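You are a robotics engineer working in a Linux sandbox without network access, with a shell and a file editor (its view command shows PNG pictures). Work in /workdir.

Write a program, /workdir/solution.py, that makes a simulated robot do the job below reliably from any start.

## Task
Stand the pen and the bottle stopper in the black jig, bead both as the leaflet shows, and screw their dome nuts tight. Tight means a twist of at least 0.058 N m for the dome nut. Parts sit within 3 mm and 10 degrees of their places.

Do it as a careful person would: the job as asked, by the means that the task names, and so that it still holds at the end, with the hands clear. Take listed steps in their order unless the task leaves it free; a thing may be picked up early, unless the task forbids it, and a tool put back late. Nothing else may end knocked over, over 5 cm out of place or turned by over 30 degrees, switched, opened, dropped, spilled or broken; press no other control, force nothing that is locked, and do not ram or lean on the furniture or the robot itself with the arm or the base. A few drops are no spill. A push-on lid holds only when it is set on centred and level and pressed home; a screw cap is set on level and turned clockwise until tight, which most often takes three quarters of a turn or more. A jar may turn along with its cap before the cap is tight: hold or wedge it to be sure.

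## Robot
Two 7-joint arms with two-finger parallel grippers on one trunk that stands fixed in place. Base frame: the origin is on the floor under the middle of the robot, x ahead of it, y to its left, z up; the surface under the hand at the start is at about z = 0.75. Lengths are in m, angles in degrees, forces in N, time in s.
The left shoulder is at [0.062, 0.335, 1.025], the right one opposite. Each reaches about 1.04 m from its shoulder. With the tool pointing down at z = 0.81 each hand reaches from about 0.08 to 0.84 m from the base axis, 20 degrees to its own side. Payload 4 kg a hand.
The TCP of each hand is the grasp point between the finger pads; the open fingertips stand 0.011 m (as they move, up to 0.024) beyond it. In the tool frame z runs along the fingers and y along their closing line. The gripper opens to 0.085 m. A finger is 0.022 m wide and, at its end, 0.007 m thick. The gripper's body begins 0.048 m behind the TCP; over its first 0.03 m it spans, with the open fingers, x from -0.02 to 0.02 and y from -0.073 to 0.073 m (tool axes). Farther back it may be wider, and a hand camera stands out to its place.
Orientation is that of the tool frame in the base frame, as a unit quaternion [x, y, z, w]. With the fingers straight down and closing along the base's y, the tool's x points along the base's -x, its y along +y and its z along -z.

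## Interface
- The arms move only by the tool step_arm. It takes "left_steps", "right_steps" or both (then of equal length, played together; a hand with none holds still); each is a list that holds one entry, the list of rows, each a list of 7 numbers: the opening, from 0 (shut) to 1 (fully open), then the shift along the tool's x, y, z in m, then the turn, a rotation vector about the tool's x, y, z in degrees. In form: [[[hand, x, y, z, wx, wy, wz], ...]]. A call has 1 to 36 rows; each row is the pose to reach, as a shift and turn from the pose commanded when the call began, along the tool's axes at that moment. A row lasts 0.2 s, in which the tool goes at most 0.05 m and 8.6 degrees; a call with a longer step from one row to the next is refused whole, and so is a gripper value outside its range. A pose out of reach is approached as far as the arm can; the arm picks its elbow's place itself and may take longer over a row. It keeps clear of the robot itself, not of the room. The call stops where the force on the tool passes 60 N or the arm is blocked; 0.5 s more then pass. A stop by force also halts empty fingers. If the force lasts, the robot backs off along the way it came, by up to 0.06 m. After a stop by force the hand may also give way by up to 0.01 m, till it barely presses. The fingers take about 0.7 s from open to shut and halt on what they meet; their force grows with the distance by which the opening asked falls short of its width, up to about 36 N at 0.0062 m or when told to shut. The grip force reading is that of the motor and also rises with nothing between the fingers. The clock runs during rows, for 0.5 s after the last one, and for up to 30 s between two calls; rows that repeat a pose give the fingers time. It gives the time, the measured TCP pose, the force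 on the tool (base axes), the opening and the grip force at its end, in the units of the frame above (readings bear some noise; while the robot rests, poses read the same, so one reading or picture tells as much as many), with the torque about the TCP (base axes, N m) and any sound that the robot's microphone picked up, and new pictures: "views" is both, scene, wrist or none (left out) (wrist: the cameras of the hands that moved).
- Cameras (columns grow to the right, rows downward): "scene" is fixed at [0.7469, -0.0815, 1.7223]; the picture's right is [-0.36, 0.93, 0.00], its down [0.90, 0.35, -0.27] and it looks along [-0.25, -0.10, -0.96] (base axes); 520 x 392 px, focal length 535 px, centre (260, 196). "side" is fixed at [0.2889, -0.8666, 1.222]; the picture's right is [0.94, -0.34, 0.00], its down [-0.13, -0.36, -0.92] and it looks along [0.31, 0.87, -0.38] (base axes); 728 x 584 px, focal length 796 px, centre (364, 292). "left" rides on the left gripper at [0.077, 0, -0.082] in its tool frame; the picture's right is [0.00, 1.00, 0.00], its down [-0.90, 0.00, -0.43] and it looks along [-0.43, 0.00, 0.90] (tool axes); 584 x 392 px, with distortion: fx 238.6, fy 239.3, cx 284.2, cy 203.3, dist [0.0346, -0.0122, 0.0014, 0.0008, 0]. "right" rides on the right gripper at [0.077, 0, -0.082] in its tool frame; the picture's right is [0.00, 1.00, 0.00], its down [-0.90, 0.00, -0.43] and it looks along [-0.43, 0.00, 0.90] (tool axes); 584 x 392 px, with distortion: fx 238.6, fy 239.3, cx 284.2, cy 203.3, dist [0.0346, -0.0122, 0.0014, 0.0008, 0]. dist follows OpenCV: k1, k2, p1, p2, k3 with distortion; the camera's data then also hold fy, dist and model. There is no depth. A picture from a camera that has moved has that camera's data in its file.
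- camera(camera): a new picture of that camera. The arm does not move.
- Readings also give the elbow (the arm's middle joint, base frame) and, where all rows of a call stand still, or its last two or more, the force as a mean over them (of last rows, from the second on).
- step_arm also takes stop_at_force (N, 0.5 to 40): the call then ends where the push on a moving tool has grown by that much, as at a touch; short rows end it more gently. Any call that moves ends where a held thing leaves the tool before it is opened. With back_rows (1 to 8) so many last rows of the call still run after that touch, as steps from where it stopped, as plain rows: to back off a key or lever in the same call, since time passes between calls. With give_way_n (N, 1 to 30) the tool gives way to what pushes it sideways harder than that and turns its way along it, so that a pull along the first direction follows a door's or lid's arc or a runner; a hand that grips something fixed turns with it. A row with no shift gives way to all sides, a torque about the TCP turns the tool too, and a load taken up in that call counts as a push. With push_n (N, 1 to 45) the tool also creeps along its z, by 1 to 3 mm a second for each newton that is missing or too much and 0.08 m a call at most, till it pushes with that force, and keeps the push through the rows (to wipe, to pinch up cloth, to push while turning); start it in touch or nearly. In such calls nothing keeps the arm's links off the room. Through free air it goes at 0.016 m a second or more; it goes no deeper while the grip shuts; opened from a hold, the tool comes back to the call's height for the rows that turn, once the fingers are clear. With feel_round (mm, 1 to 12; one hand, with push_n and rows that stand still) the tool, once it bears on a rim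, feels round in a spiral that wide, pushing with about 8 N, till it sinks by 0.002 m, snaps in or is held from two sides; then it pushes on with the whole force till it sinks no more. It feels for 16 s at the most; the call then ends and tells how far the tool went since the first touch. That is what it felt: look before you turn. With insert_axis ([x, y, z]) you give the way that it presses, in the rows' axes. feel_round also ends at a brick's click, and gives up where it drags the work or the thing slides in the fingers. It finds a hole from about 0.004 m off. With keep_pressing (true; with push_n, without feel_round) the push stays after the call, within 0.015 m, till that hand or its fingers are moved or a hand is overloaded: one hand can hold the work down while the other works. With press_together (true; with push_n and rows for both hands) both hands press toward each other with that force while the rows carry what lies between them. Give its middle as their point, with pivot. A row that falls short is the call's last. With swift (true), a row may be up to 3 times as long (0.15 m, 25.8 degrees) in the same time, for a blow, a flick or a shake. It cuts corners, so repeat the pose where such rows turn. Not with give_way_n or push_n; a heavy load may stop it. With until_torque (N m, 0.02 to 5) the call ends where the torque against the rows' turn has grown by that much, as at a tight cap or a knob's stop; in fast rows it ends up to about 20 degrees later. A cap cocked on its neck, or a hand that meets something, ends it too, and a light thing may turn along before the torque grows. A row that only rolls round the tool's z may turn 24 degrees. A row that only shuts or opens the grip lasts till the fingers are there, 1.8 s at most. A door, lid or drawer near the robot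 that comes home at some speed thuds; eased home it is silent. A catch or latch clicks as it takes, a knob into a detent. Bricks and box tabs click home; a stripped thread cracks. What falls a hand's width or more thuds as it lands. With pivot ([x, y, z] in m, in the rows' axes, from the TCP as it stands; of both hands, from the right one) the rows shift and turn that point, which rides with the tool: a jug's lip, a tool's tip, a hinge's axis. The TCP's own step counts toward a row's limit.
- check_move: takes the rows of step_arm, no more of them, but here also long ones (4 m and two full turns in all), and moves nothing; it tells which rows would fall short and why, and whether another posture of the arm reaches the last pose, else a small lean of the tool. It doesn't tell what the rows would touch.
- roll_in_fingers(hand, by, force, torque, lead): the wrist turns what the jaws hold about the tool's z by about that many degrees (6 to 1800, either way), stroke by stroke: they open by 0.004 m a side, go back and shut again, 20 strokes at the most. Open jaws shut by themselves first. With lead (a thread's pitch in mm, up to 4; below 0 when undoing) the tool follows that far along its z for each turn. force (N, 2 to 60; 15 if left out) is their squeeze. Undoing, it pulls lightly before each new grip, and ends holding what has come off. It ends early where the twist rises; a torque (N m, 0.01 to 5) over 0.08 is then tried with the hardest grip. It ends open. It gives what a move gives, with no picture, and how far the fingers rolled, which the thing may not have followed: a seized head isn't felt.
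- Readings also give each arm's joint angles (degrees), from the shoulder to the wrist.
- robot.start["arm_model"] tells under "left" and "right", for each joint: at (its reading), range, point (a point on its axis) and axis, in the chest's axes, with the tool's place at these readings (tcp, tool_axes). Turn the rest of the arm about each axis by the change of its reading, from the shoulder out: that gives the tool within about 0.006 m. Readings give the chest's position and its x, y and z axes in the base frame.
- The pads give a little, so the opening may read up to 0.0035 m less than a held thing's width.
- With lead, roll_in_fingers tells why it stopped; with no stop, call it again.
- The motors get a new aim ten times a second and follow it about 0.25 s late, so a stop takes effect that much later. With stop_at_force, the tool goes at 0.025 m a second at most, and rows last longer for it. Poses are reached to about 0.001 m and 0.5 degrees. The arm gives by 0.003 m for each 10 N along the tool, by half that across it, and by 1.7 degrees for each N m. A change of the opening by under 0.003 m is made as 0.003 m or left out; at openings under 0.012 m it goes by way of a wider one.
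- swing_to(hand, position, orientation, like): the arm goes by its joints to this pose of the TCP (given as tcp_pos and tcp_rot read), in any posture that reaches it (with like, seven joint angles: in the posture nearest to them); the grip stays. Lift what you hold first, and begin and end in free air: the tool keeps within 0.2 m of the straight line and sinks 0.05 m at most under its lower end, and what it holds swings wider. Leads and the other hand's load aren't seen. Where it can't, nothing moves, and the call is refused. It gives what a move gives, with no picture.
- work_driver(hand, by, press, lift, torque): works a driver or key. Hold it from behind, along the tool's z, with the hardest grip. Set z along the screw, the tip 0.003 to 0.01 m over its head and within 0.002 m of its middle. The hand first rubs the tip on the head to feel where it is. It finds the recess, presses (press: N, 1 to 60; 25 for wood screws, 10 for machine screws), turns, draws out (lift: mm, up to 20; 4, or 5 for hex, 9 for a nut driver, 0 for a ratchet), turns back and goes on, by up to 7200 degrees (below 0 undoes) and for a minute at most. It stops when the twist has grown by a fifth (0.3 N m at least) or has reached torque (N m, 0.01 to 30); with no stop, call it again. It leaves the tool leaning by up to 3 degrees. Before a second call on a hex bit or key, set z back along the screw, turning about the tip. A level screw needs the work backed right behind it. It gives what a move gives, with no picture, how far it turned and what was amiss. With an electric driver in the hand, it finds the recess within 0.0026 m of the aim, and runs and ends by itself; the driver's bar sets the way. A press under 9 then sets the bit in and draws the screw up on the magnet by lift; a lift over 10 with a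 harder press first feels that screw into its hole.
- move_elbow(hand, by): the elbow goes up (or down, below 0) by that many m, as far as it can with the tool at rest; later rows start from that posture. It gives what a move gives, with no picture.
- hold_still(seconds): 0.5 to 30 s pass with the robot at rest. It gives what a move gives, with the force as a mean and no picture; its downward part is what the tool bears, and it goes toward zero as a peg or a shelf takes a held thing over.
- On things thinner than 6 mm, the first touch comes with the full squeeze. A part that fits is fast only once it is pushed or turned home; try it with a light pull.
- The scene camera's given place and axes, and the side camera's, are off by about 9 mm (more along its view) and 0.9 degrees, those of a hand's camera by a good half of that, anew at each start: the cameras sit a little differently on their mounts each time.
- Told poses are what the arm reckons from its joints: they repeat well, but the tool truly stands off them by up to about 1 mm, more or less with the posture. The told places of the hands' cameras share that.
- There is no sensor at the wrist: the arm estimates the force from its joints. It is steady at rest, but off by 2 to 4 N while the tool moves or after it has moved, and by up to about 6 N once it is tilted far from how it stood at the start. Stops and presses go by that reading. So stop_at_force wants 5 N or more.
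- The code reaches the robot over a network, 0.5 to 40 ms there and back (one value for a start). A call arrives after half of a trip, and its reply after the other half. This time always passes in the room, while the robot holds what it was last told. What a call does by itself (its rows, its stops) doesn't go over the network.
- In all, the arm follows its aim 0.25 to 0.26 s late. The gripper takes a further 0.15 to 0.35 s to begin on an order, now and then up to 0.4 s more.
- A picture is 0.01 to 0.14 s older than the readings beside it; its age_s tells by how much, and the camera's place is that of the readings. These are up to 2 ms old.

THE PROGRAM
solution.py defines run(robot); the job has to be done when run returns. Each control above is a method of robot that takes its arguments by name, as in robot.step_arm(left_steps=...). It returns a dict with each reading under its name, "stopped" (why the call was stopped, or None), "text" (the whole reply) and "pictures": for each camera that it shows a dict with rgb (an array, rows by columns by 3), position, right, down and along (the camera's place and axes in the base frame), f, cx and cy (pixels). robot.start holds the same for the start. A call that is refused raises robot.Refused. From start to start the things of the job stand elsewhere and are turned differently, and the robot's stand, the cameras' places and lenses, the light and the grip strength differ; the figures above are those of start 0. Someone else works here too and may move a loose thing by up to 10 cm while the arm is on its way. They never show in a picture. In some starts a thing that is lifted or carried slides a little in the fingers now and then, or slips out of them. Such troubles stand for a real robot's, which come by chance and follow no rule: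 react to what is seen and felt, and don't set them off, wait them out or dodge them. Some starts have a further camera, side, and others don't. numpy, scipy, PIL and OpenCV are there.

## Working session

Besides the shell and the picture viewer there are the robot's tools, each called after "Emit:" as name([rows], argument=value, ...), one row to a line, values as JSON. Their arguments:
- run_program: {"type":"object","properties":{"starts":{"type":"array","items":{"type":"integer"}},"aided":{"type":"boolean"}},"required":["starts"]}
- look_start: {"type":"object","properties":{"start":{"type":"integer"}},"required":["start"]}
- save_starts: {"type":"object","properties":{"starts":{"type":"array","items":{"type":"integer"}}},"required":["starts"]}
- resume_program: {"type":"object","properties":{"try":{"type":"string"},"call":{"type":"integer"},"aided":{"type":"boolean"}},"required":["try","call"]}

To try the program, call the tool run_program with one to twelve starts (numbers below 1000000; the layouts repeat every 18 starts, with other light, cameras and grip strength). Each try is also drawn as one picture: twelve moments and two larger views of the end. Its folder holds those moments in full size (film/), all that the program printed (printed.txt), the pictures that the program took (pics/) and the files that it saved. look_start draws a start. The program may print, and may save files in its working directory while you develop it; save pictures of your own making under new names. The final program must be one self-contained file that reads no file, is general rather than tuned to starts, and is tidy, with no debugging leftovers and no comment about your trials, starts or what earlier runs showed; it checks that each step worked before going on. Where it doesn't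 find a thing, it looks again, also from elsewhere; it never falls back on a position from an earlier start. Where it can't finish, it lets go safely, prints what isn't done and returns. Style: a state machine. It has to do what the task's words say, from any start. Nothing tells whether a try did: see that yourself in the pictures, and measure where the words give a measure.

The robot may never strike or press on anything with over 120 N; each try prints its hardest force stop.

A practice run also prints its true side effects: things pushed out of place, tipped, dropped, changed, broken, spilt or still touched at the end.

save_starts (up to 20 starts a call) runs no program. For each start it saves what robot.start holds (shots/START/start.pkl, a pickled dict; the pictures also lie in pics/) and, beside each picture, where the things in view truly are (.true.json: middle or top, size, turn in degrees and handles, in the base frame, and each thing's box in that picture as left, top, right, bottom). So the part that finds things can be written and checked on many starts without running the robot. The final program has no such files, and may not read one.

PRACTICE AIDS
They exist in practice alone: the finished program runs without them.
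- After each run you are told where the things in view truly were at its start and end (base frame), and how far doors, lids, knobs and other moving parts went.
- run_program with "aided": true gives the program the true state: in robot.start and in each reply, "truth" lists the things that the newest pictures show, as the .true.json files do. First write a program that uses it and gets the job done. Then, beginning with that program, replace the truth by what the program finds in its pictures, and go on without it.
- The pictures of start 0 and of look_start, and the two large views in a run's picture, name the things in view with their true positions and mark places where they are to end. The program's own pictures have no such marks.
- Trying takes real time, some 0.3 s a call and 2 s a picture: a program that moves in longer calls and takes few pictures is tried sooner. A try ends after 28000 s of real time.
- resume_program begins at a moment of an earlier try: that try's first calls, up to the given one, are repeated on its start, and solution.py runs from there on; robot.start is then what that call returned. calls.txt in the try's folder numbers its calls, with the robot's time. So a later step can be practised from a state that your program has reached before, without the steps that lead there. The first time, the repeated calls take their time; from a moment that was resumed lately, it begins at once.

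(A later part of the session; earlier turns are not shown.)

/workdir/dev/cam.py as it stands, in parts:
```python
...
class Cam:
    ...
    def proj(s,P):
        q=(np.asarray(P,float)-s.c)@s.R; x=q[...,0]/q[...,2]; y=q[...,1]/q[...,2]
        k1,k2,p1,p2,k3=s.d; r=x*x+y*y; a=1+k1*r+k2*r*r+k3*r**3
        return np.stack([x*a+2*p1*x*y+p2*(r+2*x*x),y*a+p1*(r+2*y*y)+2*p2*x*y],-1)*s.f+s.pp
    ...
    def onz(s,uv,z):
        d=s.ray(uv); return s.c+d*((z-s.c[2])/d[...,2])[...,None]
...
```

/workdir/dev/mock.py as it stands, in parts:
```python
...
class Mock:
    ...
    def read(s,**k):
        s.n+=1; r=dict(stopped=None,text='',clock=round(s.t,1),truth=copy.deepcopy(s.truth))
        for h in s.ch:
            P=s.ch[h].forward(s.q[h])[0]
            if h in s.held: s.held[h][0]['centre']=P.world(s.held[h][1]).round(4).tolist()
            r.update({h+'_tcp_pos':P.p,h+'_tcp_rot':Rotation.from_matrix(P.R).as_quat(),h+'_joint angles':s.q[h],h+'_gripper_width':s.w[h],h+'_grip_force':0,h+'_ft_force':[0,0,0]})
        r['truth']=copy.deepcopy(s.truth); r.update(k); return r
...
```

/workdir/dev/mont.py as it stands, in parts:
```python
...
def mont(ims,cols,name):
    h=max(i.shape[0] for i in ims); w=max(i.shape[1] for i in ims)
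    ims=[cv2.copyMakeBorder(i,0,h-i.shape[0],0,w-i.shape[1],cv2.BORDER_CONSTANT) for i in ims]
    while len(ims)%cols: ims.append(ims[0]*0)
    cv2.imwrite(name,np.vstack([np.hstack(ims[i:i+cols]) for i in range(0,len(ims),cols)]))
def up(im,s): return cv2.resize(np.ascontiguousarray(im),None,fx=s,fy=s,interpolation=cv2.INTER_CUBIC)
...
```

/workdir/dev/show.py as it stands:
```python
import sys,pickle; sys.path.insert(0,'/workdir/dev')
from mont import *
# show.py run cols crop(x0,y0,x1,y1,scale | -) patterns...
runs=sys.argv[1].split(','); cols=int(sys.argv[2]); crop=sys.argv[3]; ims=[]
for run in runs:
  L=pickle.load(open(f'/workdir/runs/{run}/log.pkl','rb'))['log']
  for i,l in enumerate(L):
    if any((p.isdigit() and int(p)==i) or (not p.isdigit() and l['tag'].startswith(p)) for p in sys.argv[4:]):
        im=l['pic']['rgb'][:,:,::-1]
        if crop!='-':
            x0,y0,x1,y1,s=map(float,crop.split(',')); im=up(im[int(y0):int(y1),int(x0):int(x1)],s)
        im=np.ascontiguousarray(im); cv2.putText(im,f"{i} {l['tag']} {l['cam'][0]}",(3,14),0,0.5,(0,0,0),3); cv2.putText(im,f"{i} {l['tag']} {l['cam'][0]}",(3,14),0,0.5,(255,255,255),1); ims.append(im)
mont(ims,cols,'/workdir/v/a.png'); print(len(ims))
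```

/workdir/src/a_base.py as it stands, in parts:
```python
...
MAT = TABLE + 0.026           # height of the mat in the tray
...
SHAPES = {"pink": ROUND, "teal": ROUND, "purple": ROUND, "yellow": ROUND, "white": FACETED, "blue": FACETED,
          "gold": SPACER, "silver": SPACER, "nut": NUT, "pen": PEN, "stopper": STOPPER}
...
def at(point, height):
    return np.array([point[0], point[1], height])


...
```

View /workdir/v/b.png

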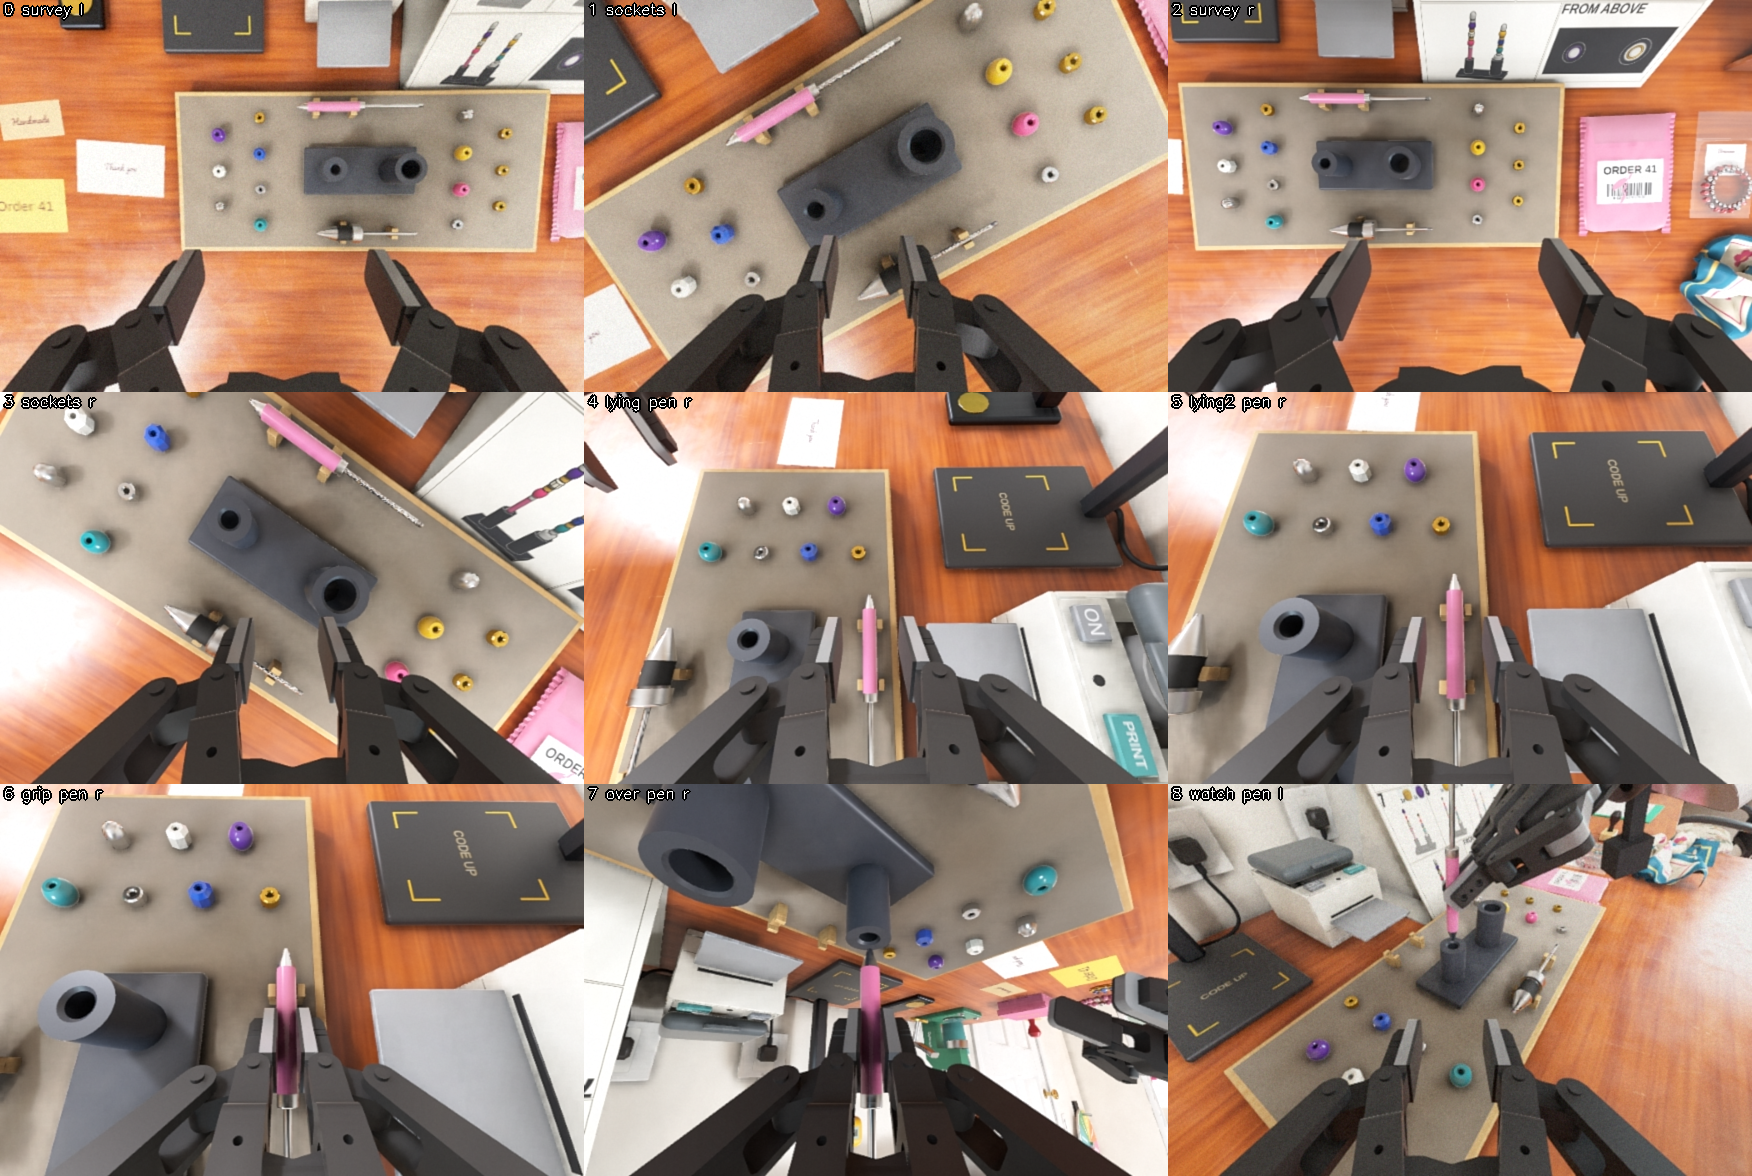

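View /workdir/v/a.png

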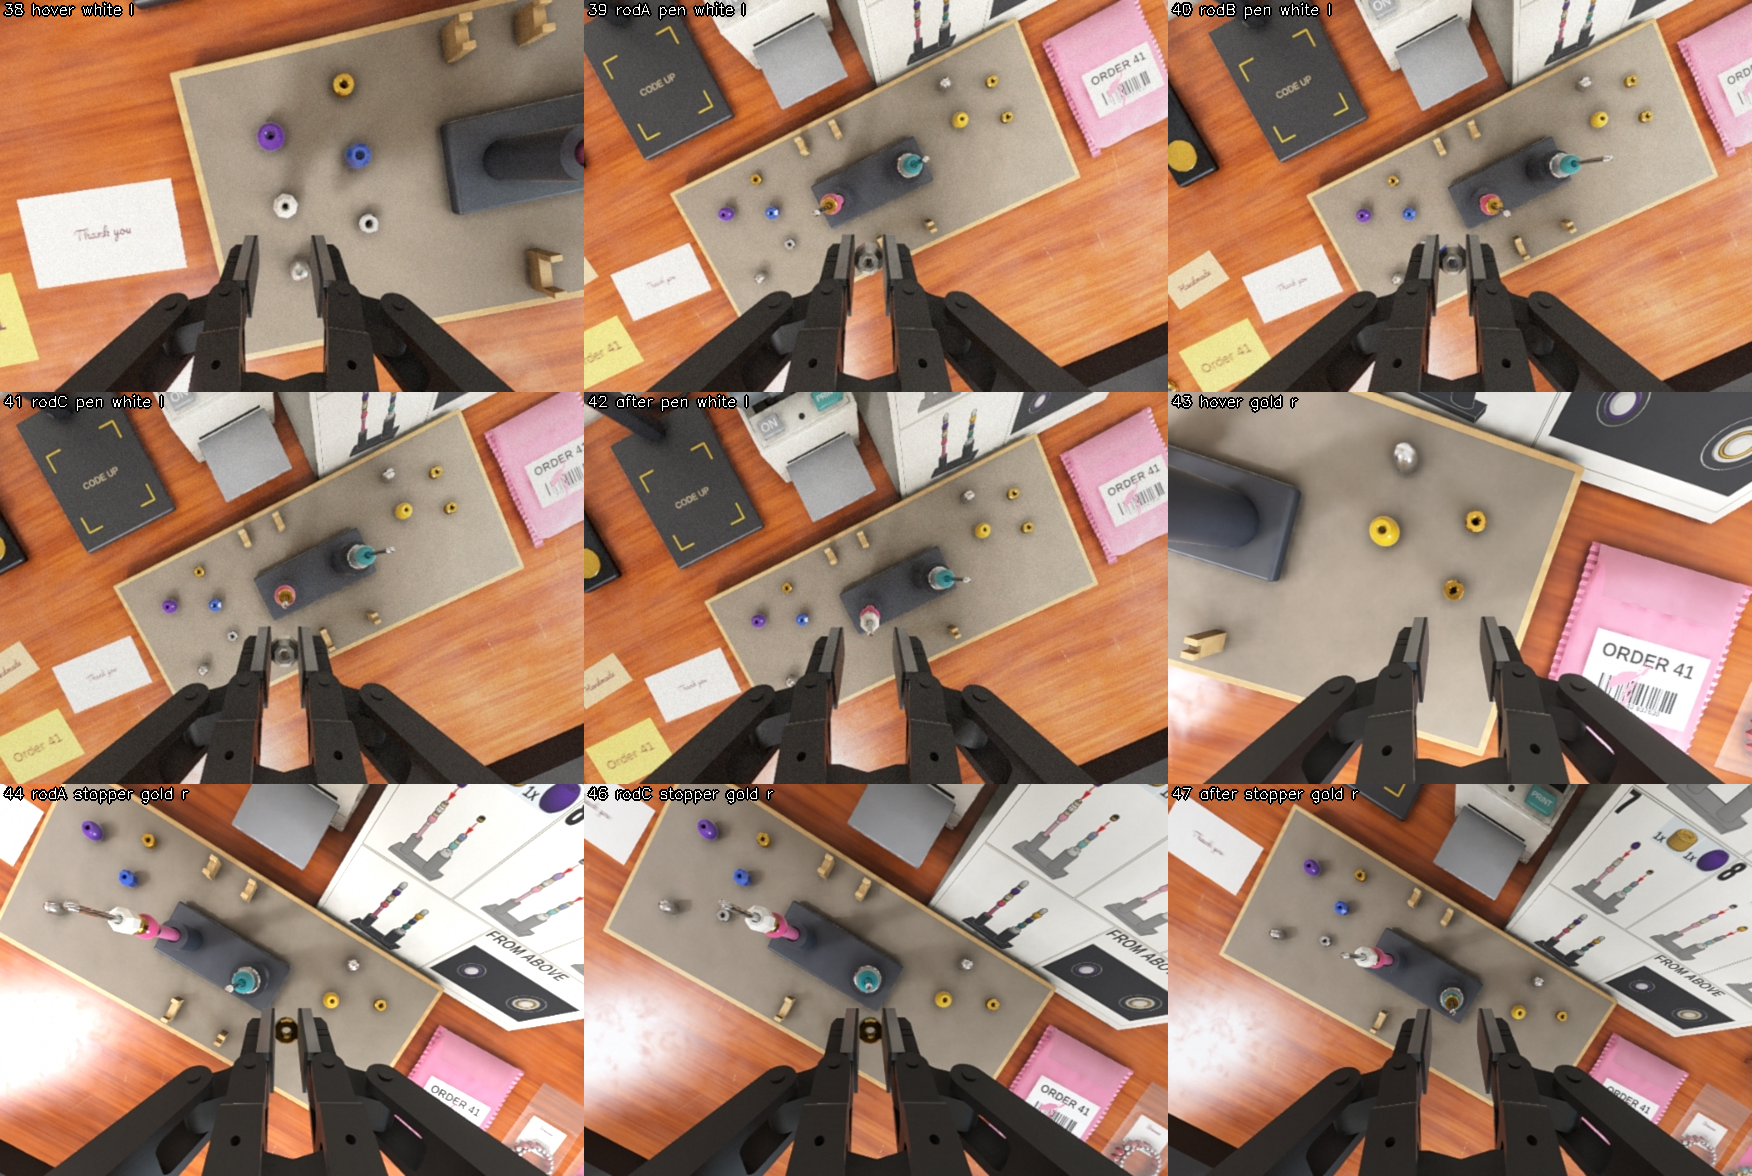

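```bash
cd /workdir && python3 -c "
import pickle,sys; sys.path.insert(0,'dev')
from mont import *
ims=[]
for n in range(18):
    s=pickle.load(open(f'shots/{n}/start.pkl','rb')); p=s['pictures']['scene']; im=np.ascontiguousarray(p['rgb'][:,:,::-1]); print(n,im.shape,{k:np.round(v,4).tolist() for k,v in p.items() if k in('position','f','along')},list(s['pictures']), s['pictures']['left']['rgb'].shape, s['pictures']['left']['f'])
    im=cv2.resize(im,(390,294),interpolation=cv2.INTER_AREA); cv2.putText(im,str(n),(3,20),0,0.7,(0,255,0),2); ims.append(im)
mont(ims,5,'v/a.png'); print({k:v for k,v in s['pictures']['left'].items() if k!='rgb'}); print(cv2.__version__)
"
```

```text
0 (392, 520, 3) {'position': [0.7469, -0.0815, 1.7223], 'along': [-0.2477, -0.096, -0.9641], 'f': 535.1} ['scene', 'right', 'left', 'side'] (392, 584, 3) 238.6
1 (392, 520, 3) {'position': [0.3024, -0.0888, 1.7441], 'along': [0.2737, 0.0527, -0.9604], 'f': 538.5} ['scene', 'right', 'left', 'side'] (392, 584, 3) 238.6
2 (392, 520, 3) {'position': [0.0795, 0.265, 1.5383], 'along': [0.5454, -0.4496, -0.7074], 'f': 518.6} ['scene', 'right', 'left', 'side'] (392, 584, 3) 238.6
3 (392, 520, 3) {'position': [0.2676, -0.8374, 1.1679], 'along': [0.4549, 0.8486, -0.27], 'f': 538.5} ['scene', 'right', 'left', 'side'] (392, 584, 3) 238.6
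4 (392, 520, 3) {'position': [0.343, -0.1652, 1.7441], 'along': [0.2529, -0.0042, -0.9675], 'f': 537.7} ['scene', 'right', 'left', 'side'] (392, 584, 3) 238.6
5 (392, 520, 3) {'position': [0.3109, 0.6279, 1.2165], 'along': [0.2992, -0.8819, -0.3643], 'f': 538.5} ['scene', 'right', 'left', 'side'] (392, 584, 3) 238.6
6 (392, 520, 3) {'position': [0.2965, -0.715, 1.3926], 'along': [0.3594, 0.7591, -0.5429], 'f': 537.0} ['scene', 'right', 'left', 'side'] (392, 584, 3) 238.6
7 (392, 520, 3) {'position': [0.7005, 0.5448, 1.3652], 'along': [-0.2698, -0.7549, -0.5977], 'f': 493.7} ['scene', 'right', 'left', 'side'] (392, 584, 3) 238.6
8 (392, 520, 3) {'position': [0.4126, 0.0705, 1.7424], 'along': [0.3142, -0.0895, -0.9451], 'f': 538.5} ['scene', 'right', 'left', 'side'] (392, 584, 3) 238.6
9 (392, 520, 3) {'position': [0.6663, 0.1172, 1.7114], 'along': [-0.157, -0.2882, -0.9446], 'f': 523.2} ['scene', 'right', 'left', 'side'] (392, 584, 3) 238.6
10 (392, 520, 3) {'position': [0.1978, 0.6185, 1.3462], 'along': [0.4061, -0.7455, -0.5286], 'f': 538.5} ['scene', 'right', 'left', 'side'] (392, 584, 3) 238.6
11 (392, 520, 3) {'position': [0.3382, 0.6385, 1.169], 'along': [0.3345, -0.893, -0.3012], 'f': 538.5} ['scene', 'right', 'left', 'side'] (392, 584, 3) 238.6
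12 (392, 520, 3) {'position': [0.3204, 0.0112, 1.7503], 'along': [0.2222, 0.0095, -0.9749], 'f': 538.5} ['scene', 'right', 'left', 'side'] (392, 584, 3) 238.6
13 (392, 520, 3) {'position': [0.4085, -0.843, 1.1873], 'along': [0.2338, 0.9198, -0.315], 'f': 538.5} ['scene', 'right', 'left', 'side'] (392, 584, 3) 238.6
14 (392, 520, 3) {'position': [0.2984, -0.9447, 1.1148], 'along': [0.3052, 0.9196, -0.2476], 'f': 538.5} ['scene', 'right', 'left', 'side'] (392, 584, 3) 238.6
15 (392, 520, 3) {'position': [0.449, 0.4518, 1.5034], 'along': [0.1754, -0.6919, -0.7004], 'f': 477.2} ['scene', 'right', 'left', 'side'] (392, 584, 3) 238.6
16 (392, 520, 3) {'position': [0.3284, -0.1157, 1.7519], 'along': [0.2101, 0.0023, -0.9777], 'f': 538.5} ['scene', 'right', 'left', 'side'] (392, 584, 3) 238.6
17 (392, 520, 3) {'position': [0.4098, -0.6492, 1.3718], 'along': [0.2856, 0.7982, -0.5304], 'f': 538.5} ['scene', 'right', 'left', 'side'] (392, 584, 3) 238.6
{'position': array([0.4207, 0.3005, 1.1761]), 'right': array([-0.0012,  1.    ,  0.001 ]), 'down': array([9.028e-01, 7.000e-04, 4.299e-01]), 'along': array([ 0.4299,  0.0015, -0.9028]), 'f': 238.6, 'cx': 284.2, 'cy': 203.3, 'fy': 239.3, 'dist': array([ 0.0346, -0.0122,  0.0014,  0.0008,  0.    ]), 'model': 'radial', 'age_s': 0.104}
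4.12.0
```

View /workdir/v/a.png

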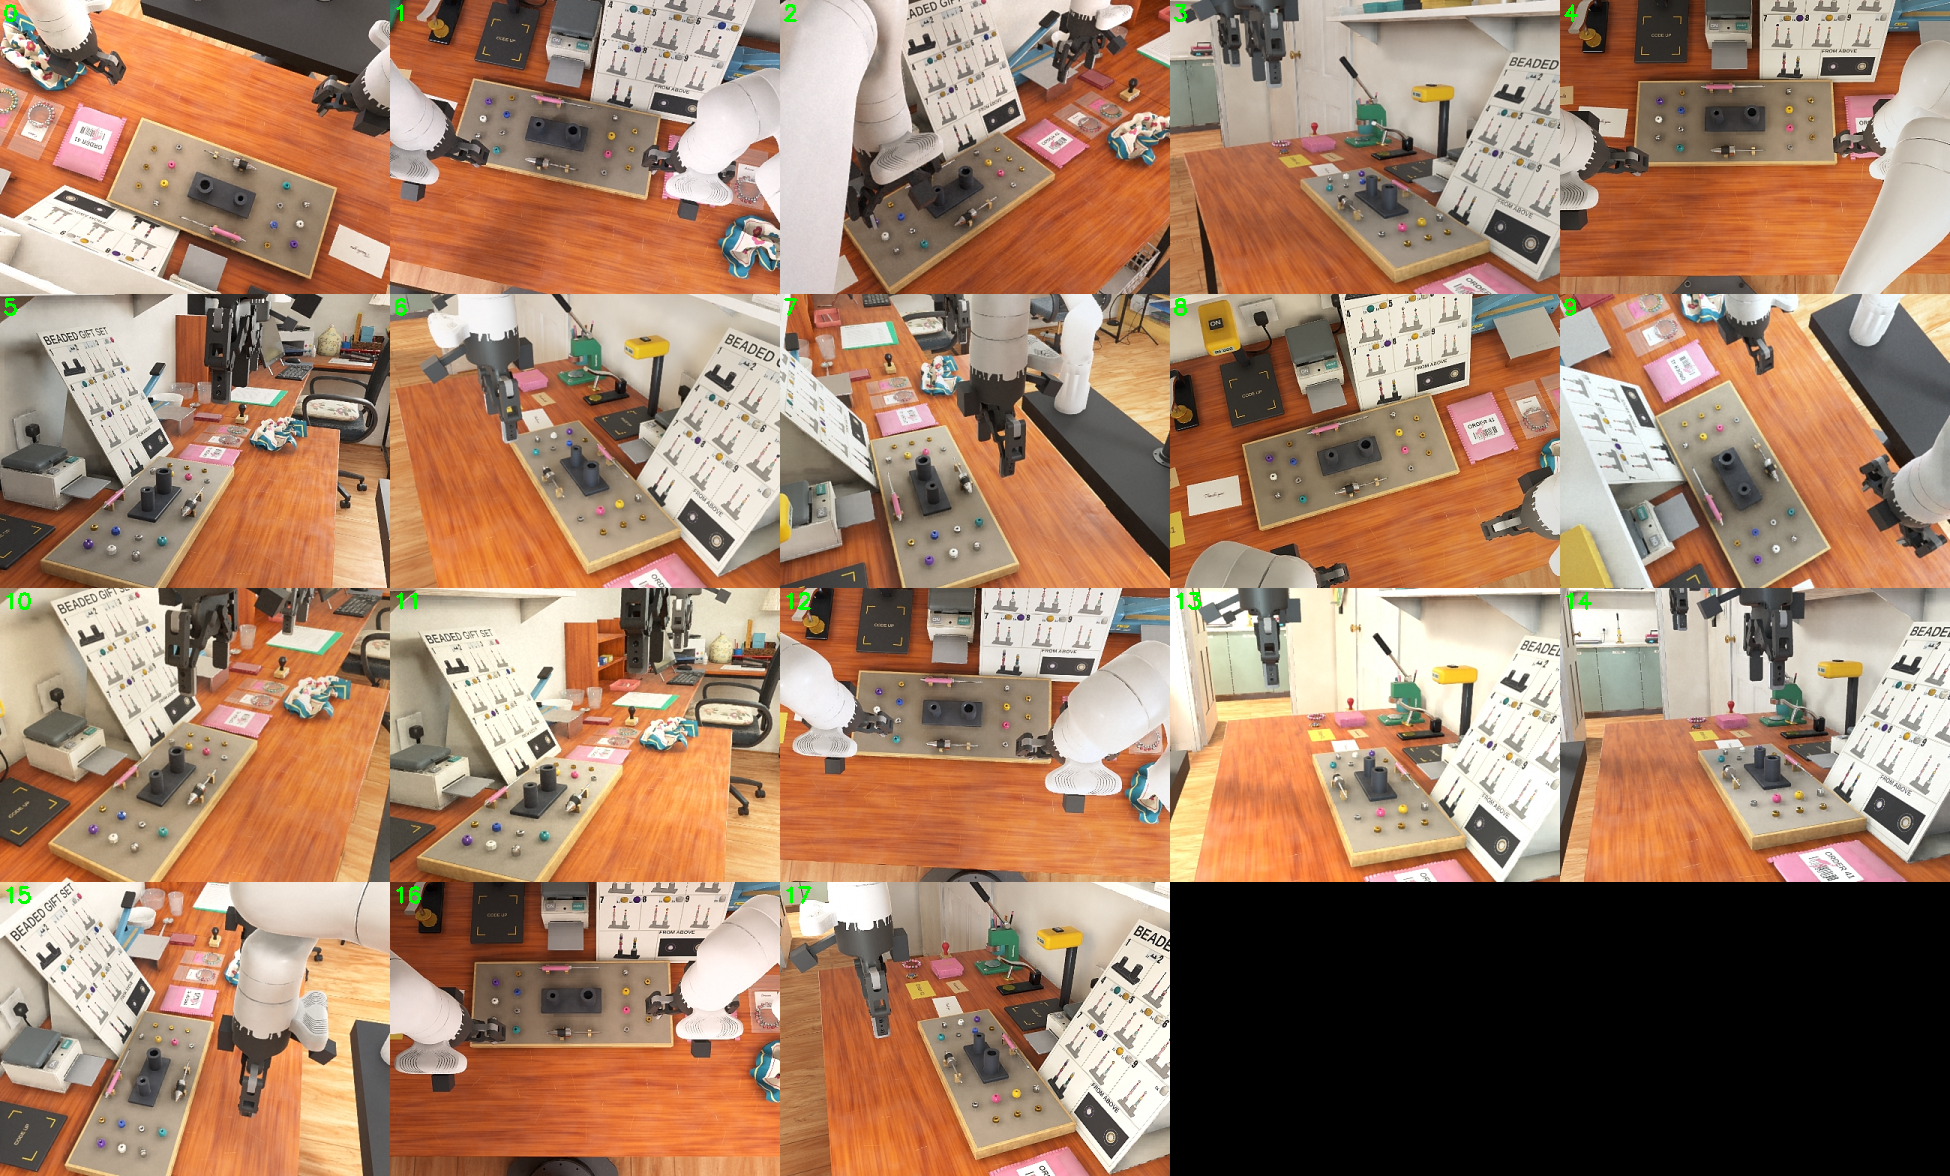

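```bash
cd /workdir && python3 - <<'E'
import pickle,sys; sys.path.insert(0,'dev')
from mont import *
from cam import *
ims=[]
for run in ('014_start1','014_start3','014_start8','014_start12'):
    L=pickle.load(open(f'runs/{run}/log.pkl','rb'))['log']
    for i in (1,3):
        c=Cam(L[i]['pic']); T=L[i]['truth']
        row=[]
        for k in ('pink','teal','purple','yellow','white','blue','gold','silver','nut'):
            ts=[t for t in T if k in t['name']]
            best=None
            for t in ts:
                u,v=c.proj(t['centre'])
                if 25<u<559 and 25<v<367 and (best is None or abs(u-292)<abs(best[0]-292)): best=(u,v)
            if best is None: row.append(np.zeros((200,200,3),np.uint8)); continue
            u,v=map(int,best); row.append(up(c.rgb[v-25:v+25,u-25:u+25,::-1],4))
        ims+=row
mont(ims,9,'v/a.png')
E
```

```text
(no output)
```

View /workdir/v/a.png

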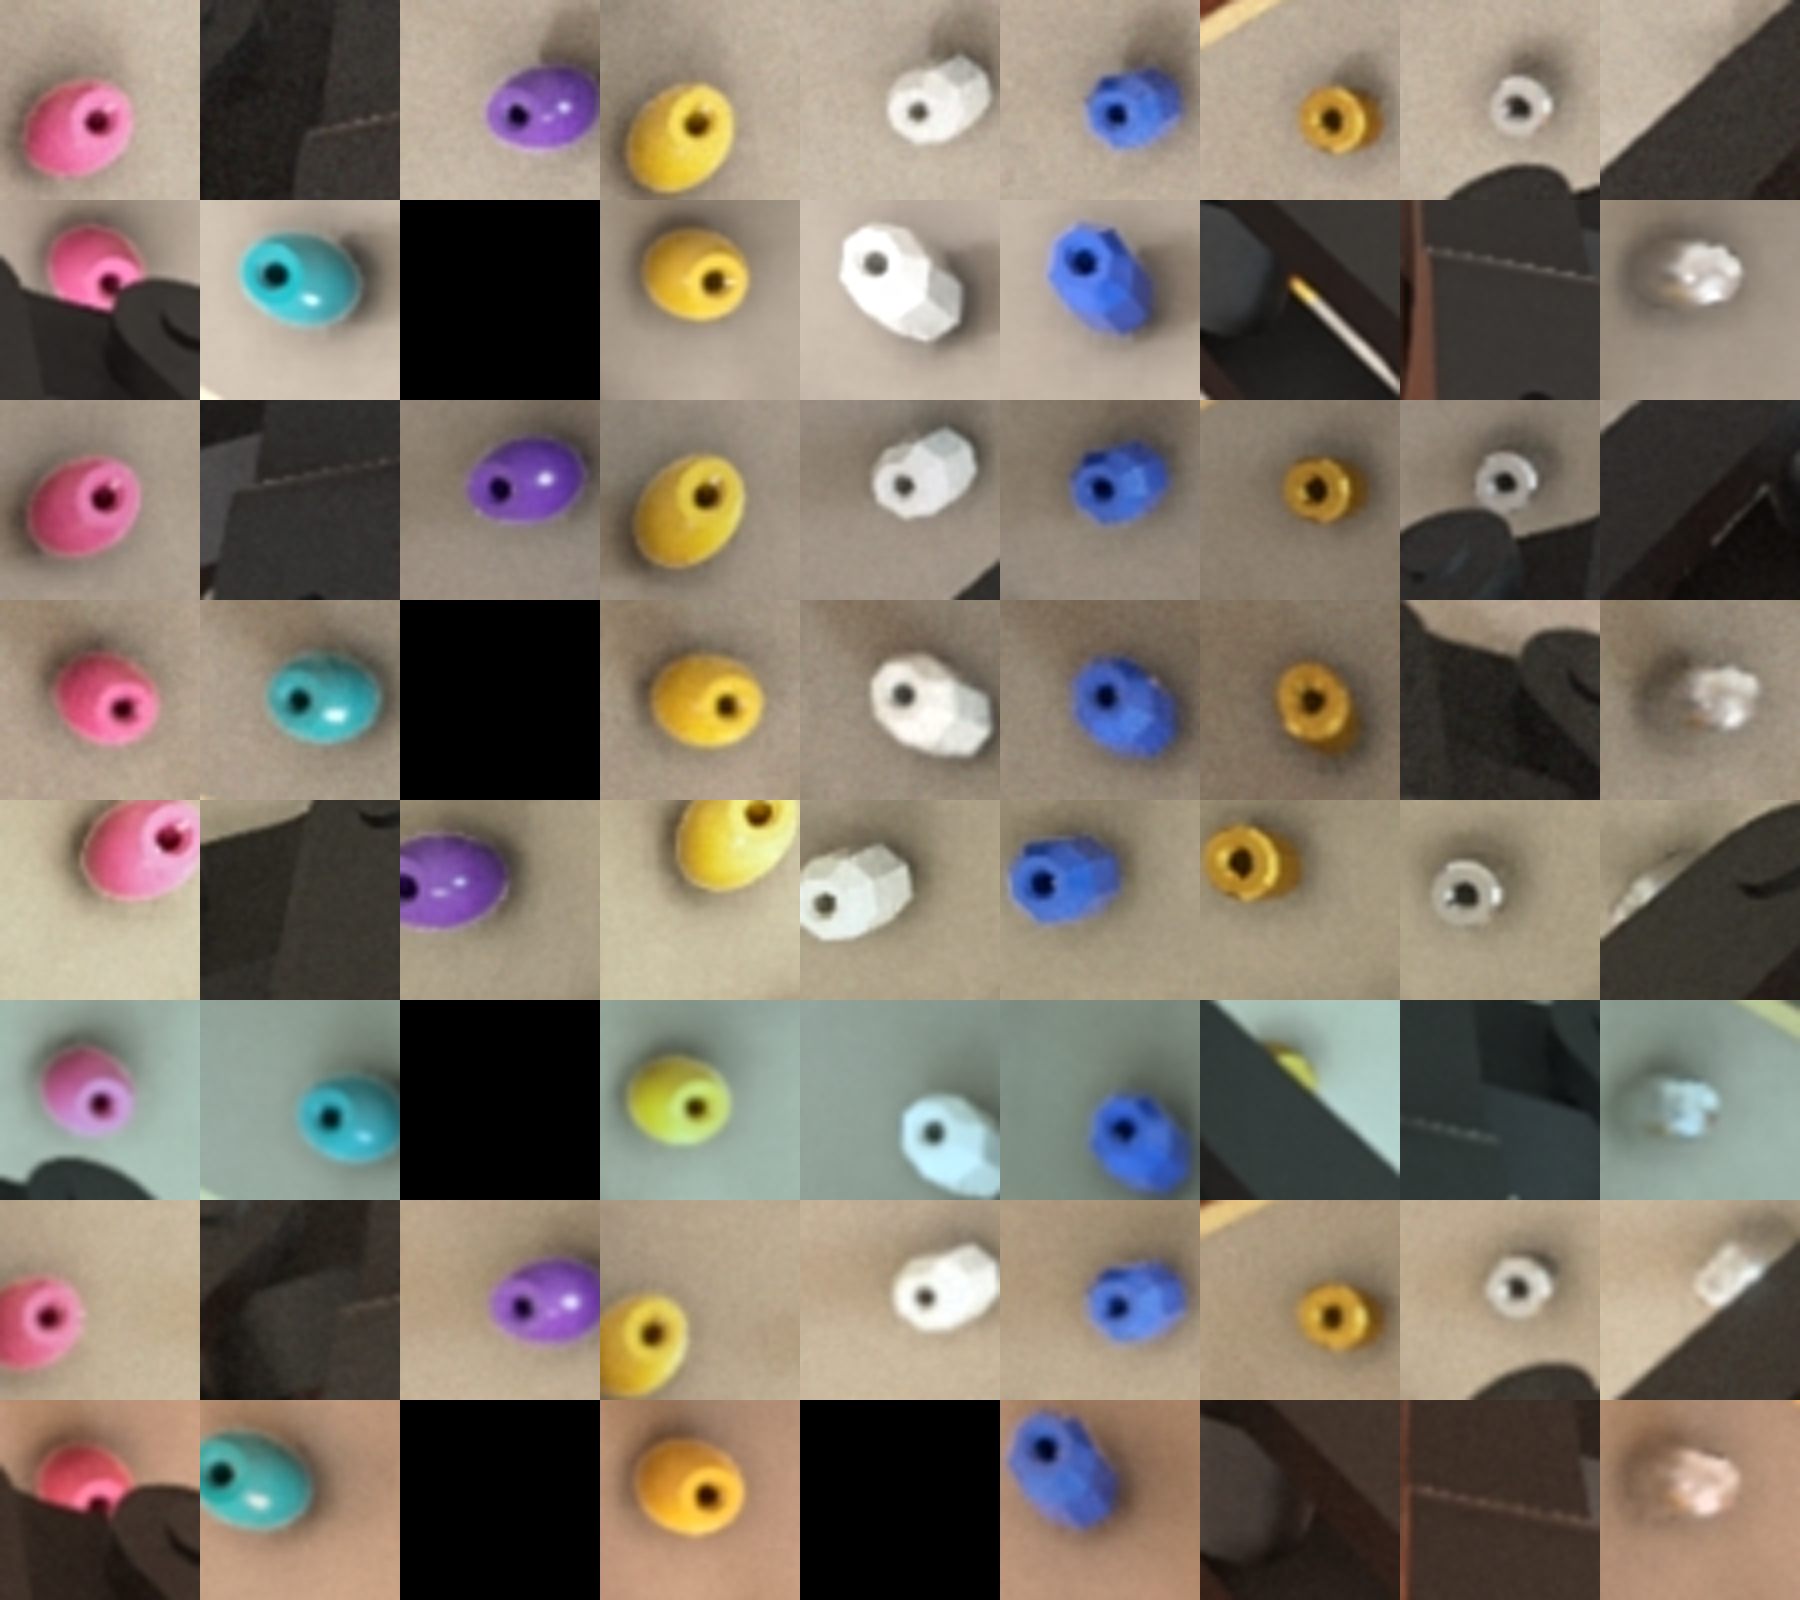

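```bash
cd /workdir && python3 dev/show.py 014_start1,014_start3 11 245,175,325,290,2.2 rodC && cp v/a.png v/b.png && python3 dev/show.py 014_start1 6 190,140,390,290,1.6 rodA rodB
```

```text
28
28
```

View /workdir/v/b.png

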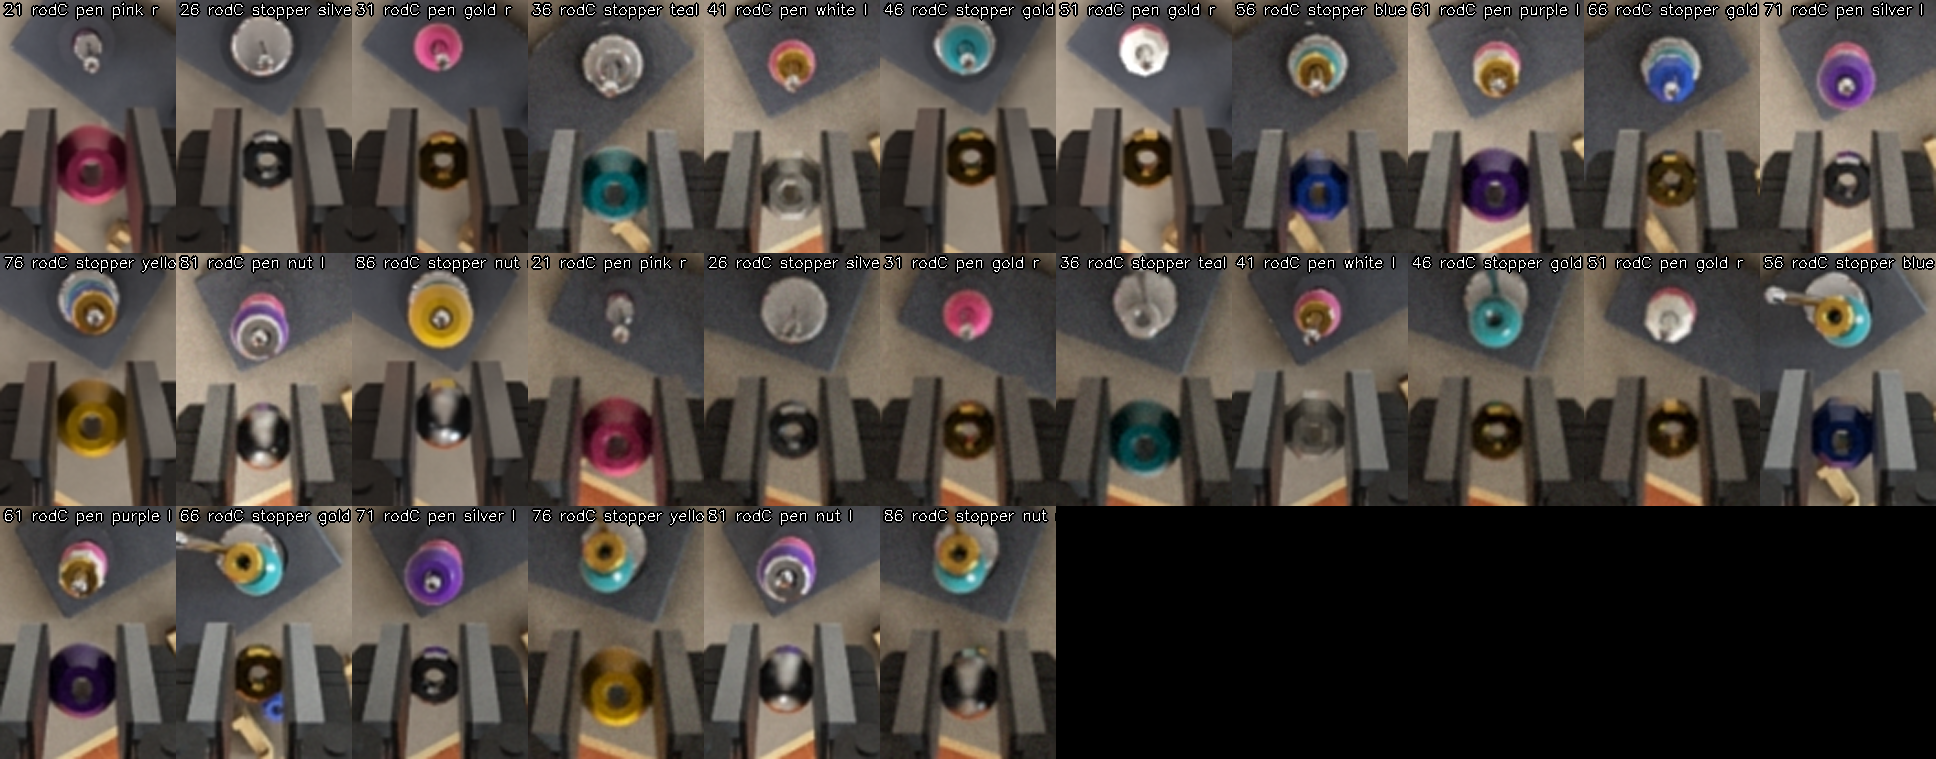

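View /workdir/v/a.png

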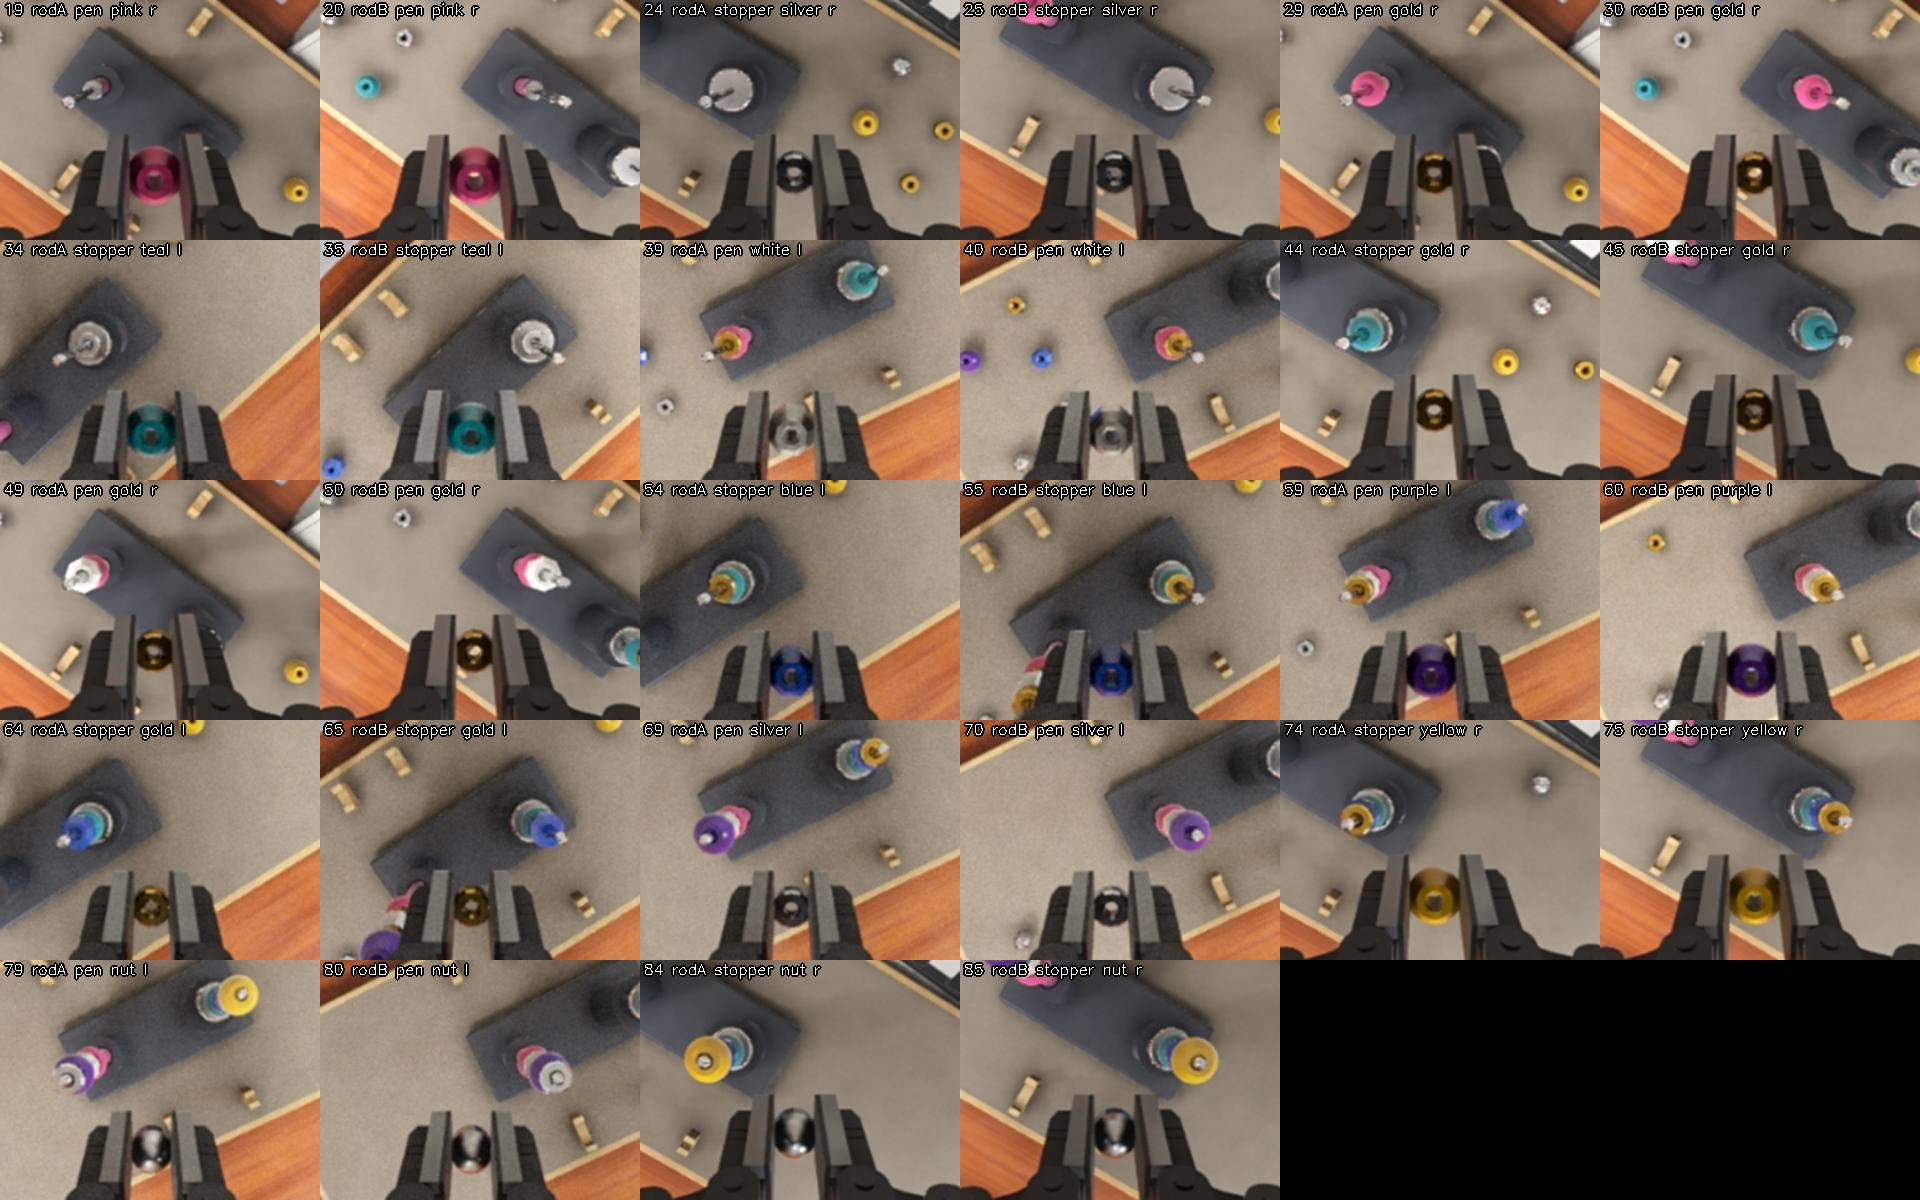

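```bash
cd /workdir && cat > dev/v0.py <<'E'
exec(open('/workdir/src/a_base.py').read()); exec(open('/workdir/src/b_arm.py').read())
import pickle,sys; sys.path.insert(0,'/workdir/dev')
from mont import *
from scipy.optimize import least_squares
_L={}
def log(run):
    if run not in _L: _L[run]=pickle.load(open(f'/workdir/runs/{run}/log.pkl','rb'))['log']
    return _L[run]
def kind(t):
    for k in SHAPES:
        if k in t['name']: return k
E
cat > dev/t1.py <<'E'
# truth-based calibration from the holes of the beads, as a reference
exec(open('/workdir/dev/v0.py').read())
from cam import Cam
out={}
for run in ('014_start1','014_start3','014_start8','014_start12'):
  L=log(run)
  for hand in ('left','right'):
    views=[l for l in L if l['cam']==hand and l['truth']]
    data=[]
    for l in views:
        g=np.log(l['pic']['rgb'].max(2).astype(np.float32)+15)
        P=[at(t['centre'],MAT+SHAPES[kind(t)].length) for t in l['truth'] if kind(t) not in (None,'nut','pen','stopper') and t['tilt']==0 and abs(t['foot_top_z'][0]-MAT)<0.0006 and any(np.allclose(t['centre'],u['centre']) for u in L[0]['truth']+L[2]['truth'])]
        if not P: continue
        d=cv2.GaussianBlur(g,(0,0),3.0)-cv2.GaussianBlur(g,(0,0),1.3)
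        data.append((l,np.array(P),d))
    # coarse: image shift + scale on the survey picture
    def peaks(d,uv,r):
        u,v=np.round(uv).astype(int)
        if not(r+2<u<582-r and r+2<v<390-r): return None
        w=d[v-r:v+r+1,u-r:u+r+1]; j,i=np.unravel_index(w.argmax(),w.shape); v+=j-r;u+=i-r
        if d[v,u]<0.12 or j in(0,2*r) or i in (0,2*r): return None
        return np.array([u+0.5*(d[v,u-1]-d[v,u+1])/(d[v,u-1]-2*d[v,u]+d[v,u+1]),v+0.5*(d[v-1,u]-d[v+1,u])/(d[v-1,u]-2*d[v,u]+d[v+1,u])])
    x=np.zeros(6)
    for r,n in ((12,1),(7,2),(5,99),(3,99),(2,99)):
        obs=[]
        for l,P,d in data[:n]:
            c=Cam(l['pic'],x); m=[(p,peaks(d,c.proj(p),r)) for p in P if (c.proj(p)[1]<235) and ((p-c.c)@c.R[:,2]>0.05)]; m=[a for a in m if a[1] is not None]
            if m: obs.append((l,np.array([a[0] for a in m]),np.array([a[1] for a in m])))
        f=lambda x:np.concatenate([(Cam(l['pic'],x).proj(P)-U).ravel() for l,P,U in obs]+[x[:3]/0.02,x[3:]/0.03])
        x=least_squares(f,x,loss='cauchy',f_scale=r/5,x_scale=0.001).x
    e=f(x)[:-6]; print(run,hand,(x[:3]*1000).round(2),np.degrees(x[3:]).round(2),'n',len(e)//2,'med',np.median(abs(e)).round(2),'rms',e.std().round(2)); out[run,hand]=x
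    if run=='014_start1':
        for l,P,U in obs[:14]:
            c=Cam(l['pic'],x); print('    ',l['tag'],len(P),(np.median(c.onz(U,P[:,2])-P,0)*1000).round(2)[:2],(np.std(c.onz(U,P[:,2])-P,0)*1000).round(2)[:2])
pickle.dump(out,open('/workdir/dev/calib.pkl','wb'))
E
python3 dev/t1.py
```

```text
014_start1 left [  0.87  -1.79 -10.45] [ 0.1  -0.27  0.1 ] n 105 med 0.11 rms 0.34
     survey 12 [0.03 0.04] [0.19 0.25]
     sockets 7 [-0.02 -0.01] [0.15 0.08]
     watch pen 3 [-0.07 -0.27] [0.78 0.81]
     watch2 pen 2 [ 0.19 -0.19] [0.11 0.22]
     watch stopper 2 [-0.05  0.  ] [0.13 0.12]
     watch2 stopper 3 [-0.04 -0.06] [0.32 0.32]
     hover teal 5 [-0.18 -0.07] [0.35 0.12]
     rodA stopper teal 3 [-0.2   0.19] [0.06 0.06]
     rodB stopper teal 3 [-0.04 -0.17] [0.15 0.08]
     rodC stopper teal 3 [ 0.09 -0.08] [0.09 0.17]
     after stopper teal 3 [-0.13  0.02] [0.19 0.06]
     hover white 5 [-0.27  0.13] [0.63 0.4 ]
     rodA pen white 6 [-0.18  0.08] [0.22 0.3 ]
     rodB pen white 6 [ 0.25 -0.05] [0.19 0.19]
014_start1 right [-2.73  3.71 -3.73] [-0.38  0.73  0.34] n 186 med 0.2 rms 0.44
     survey 12 [0.12 0.88] [0.21 0.24]
     sockets 4 [0.12 0.27] [0.23 0.25]
     lying pen 6 [ 0.61 -0.68] [0.32 0.23]
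     lying2 pen 4 [ 0.63 -0.55] [0.16 0.27]
     grip pen 4 [ 0.66 -0.53] [0.21 0.3 ]
     over pen 2 [-0.15 -0.27] [0.68 0.38]
     stood pen 2 [-0.02  0.26] [0.1  0.23]
     lying stopper 6 [ 0.36 -0.25] [0.19 0.21]
     lying2 stopper 5 [ 0.56 -0.12] [0.28 0.19]
     grip stopper 3 [ 0.2  -0.26] [0.12 0.29]
     over stopper 1 [0.09 1.2 ] [0. 0.]
     stood stopper 2 [0.08 0.17] [0.11 0.19]
     hover pink 3 [-0.04  1.  ] [0.38 0.23]
     rodA pen pink 6 [0.04 0.04] [0.22 0.17]
014_start3 left [ 2.7   0.84 -7.69] [-0.38 -0.39 -0.49] n 89 med 0.16 rms 0.34
014_start3 right [-0.95  0.2  -4.22] [-0.26 -0.24  0.02] n 189 med 0.18 rms 0.31
014_start8 left [-1.02  6.42 10.09] [-0.18  0.32  0.32] n 107 med 0.23 rms 0.46
014_start8 right [ -0.41  -2.37 -13.03] [-0.31 -0.21  0.23] n 189 med 0.2 rms 0.43
014_start12 left [  1.7    0.36 -17.34] [0.   0.51 0.23] n 177 med 0.16 rms 0.27
014_start12 right [4.2  5.21 3.52] [0.34 0.46 0.25] n 176 med 0.22 rms 0.42
```

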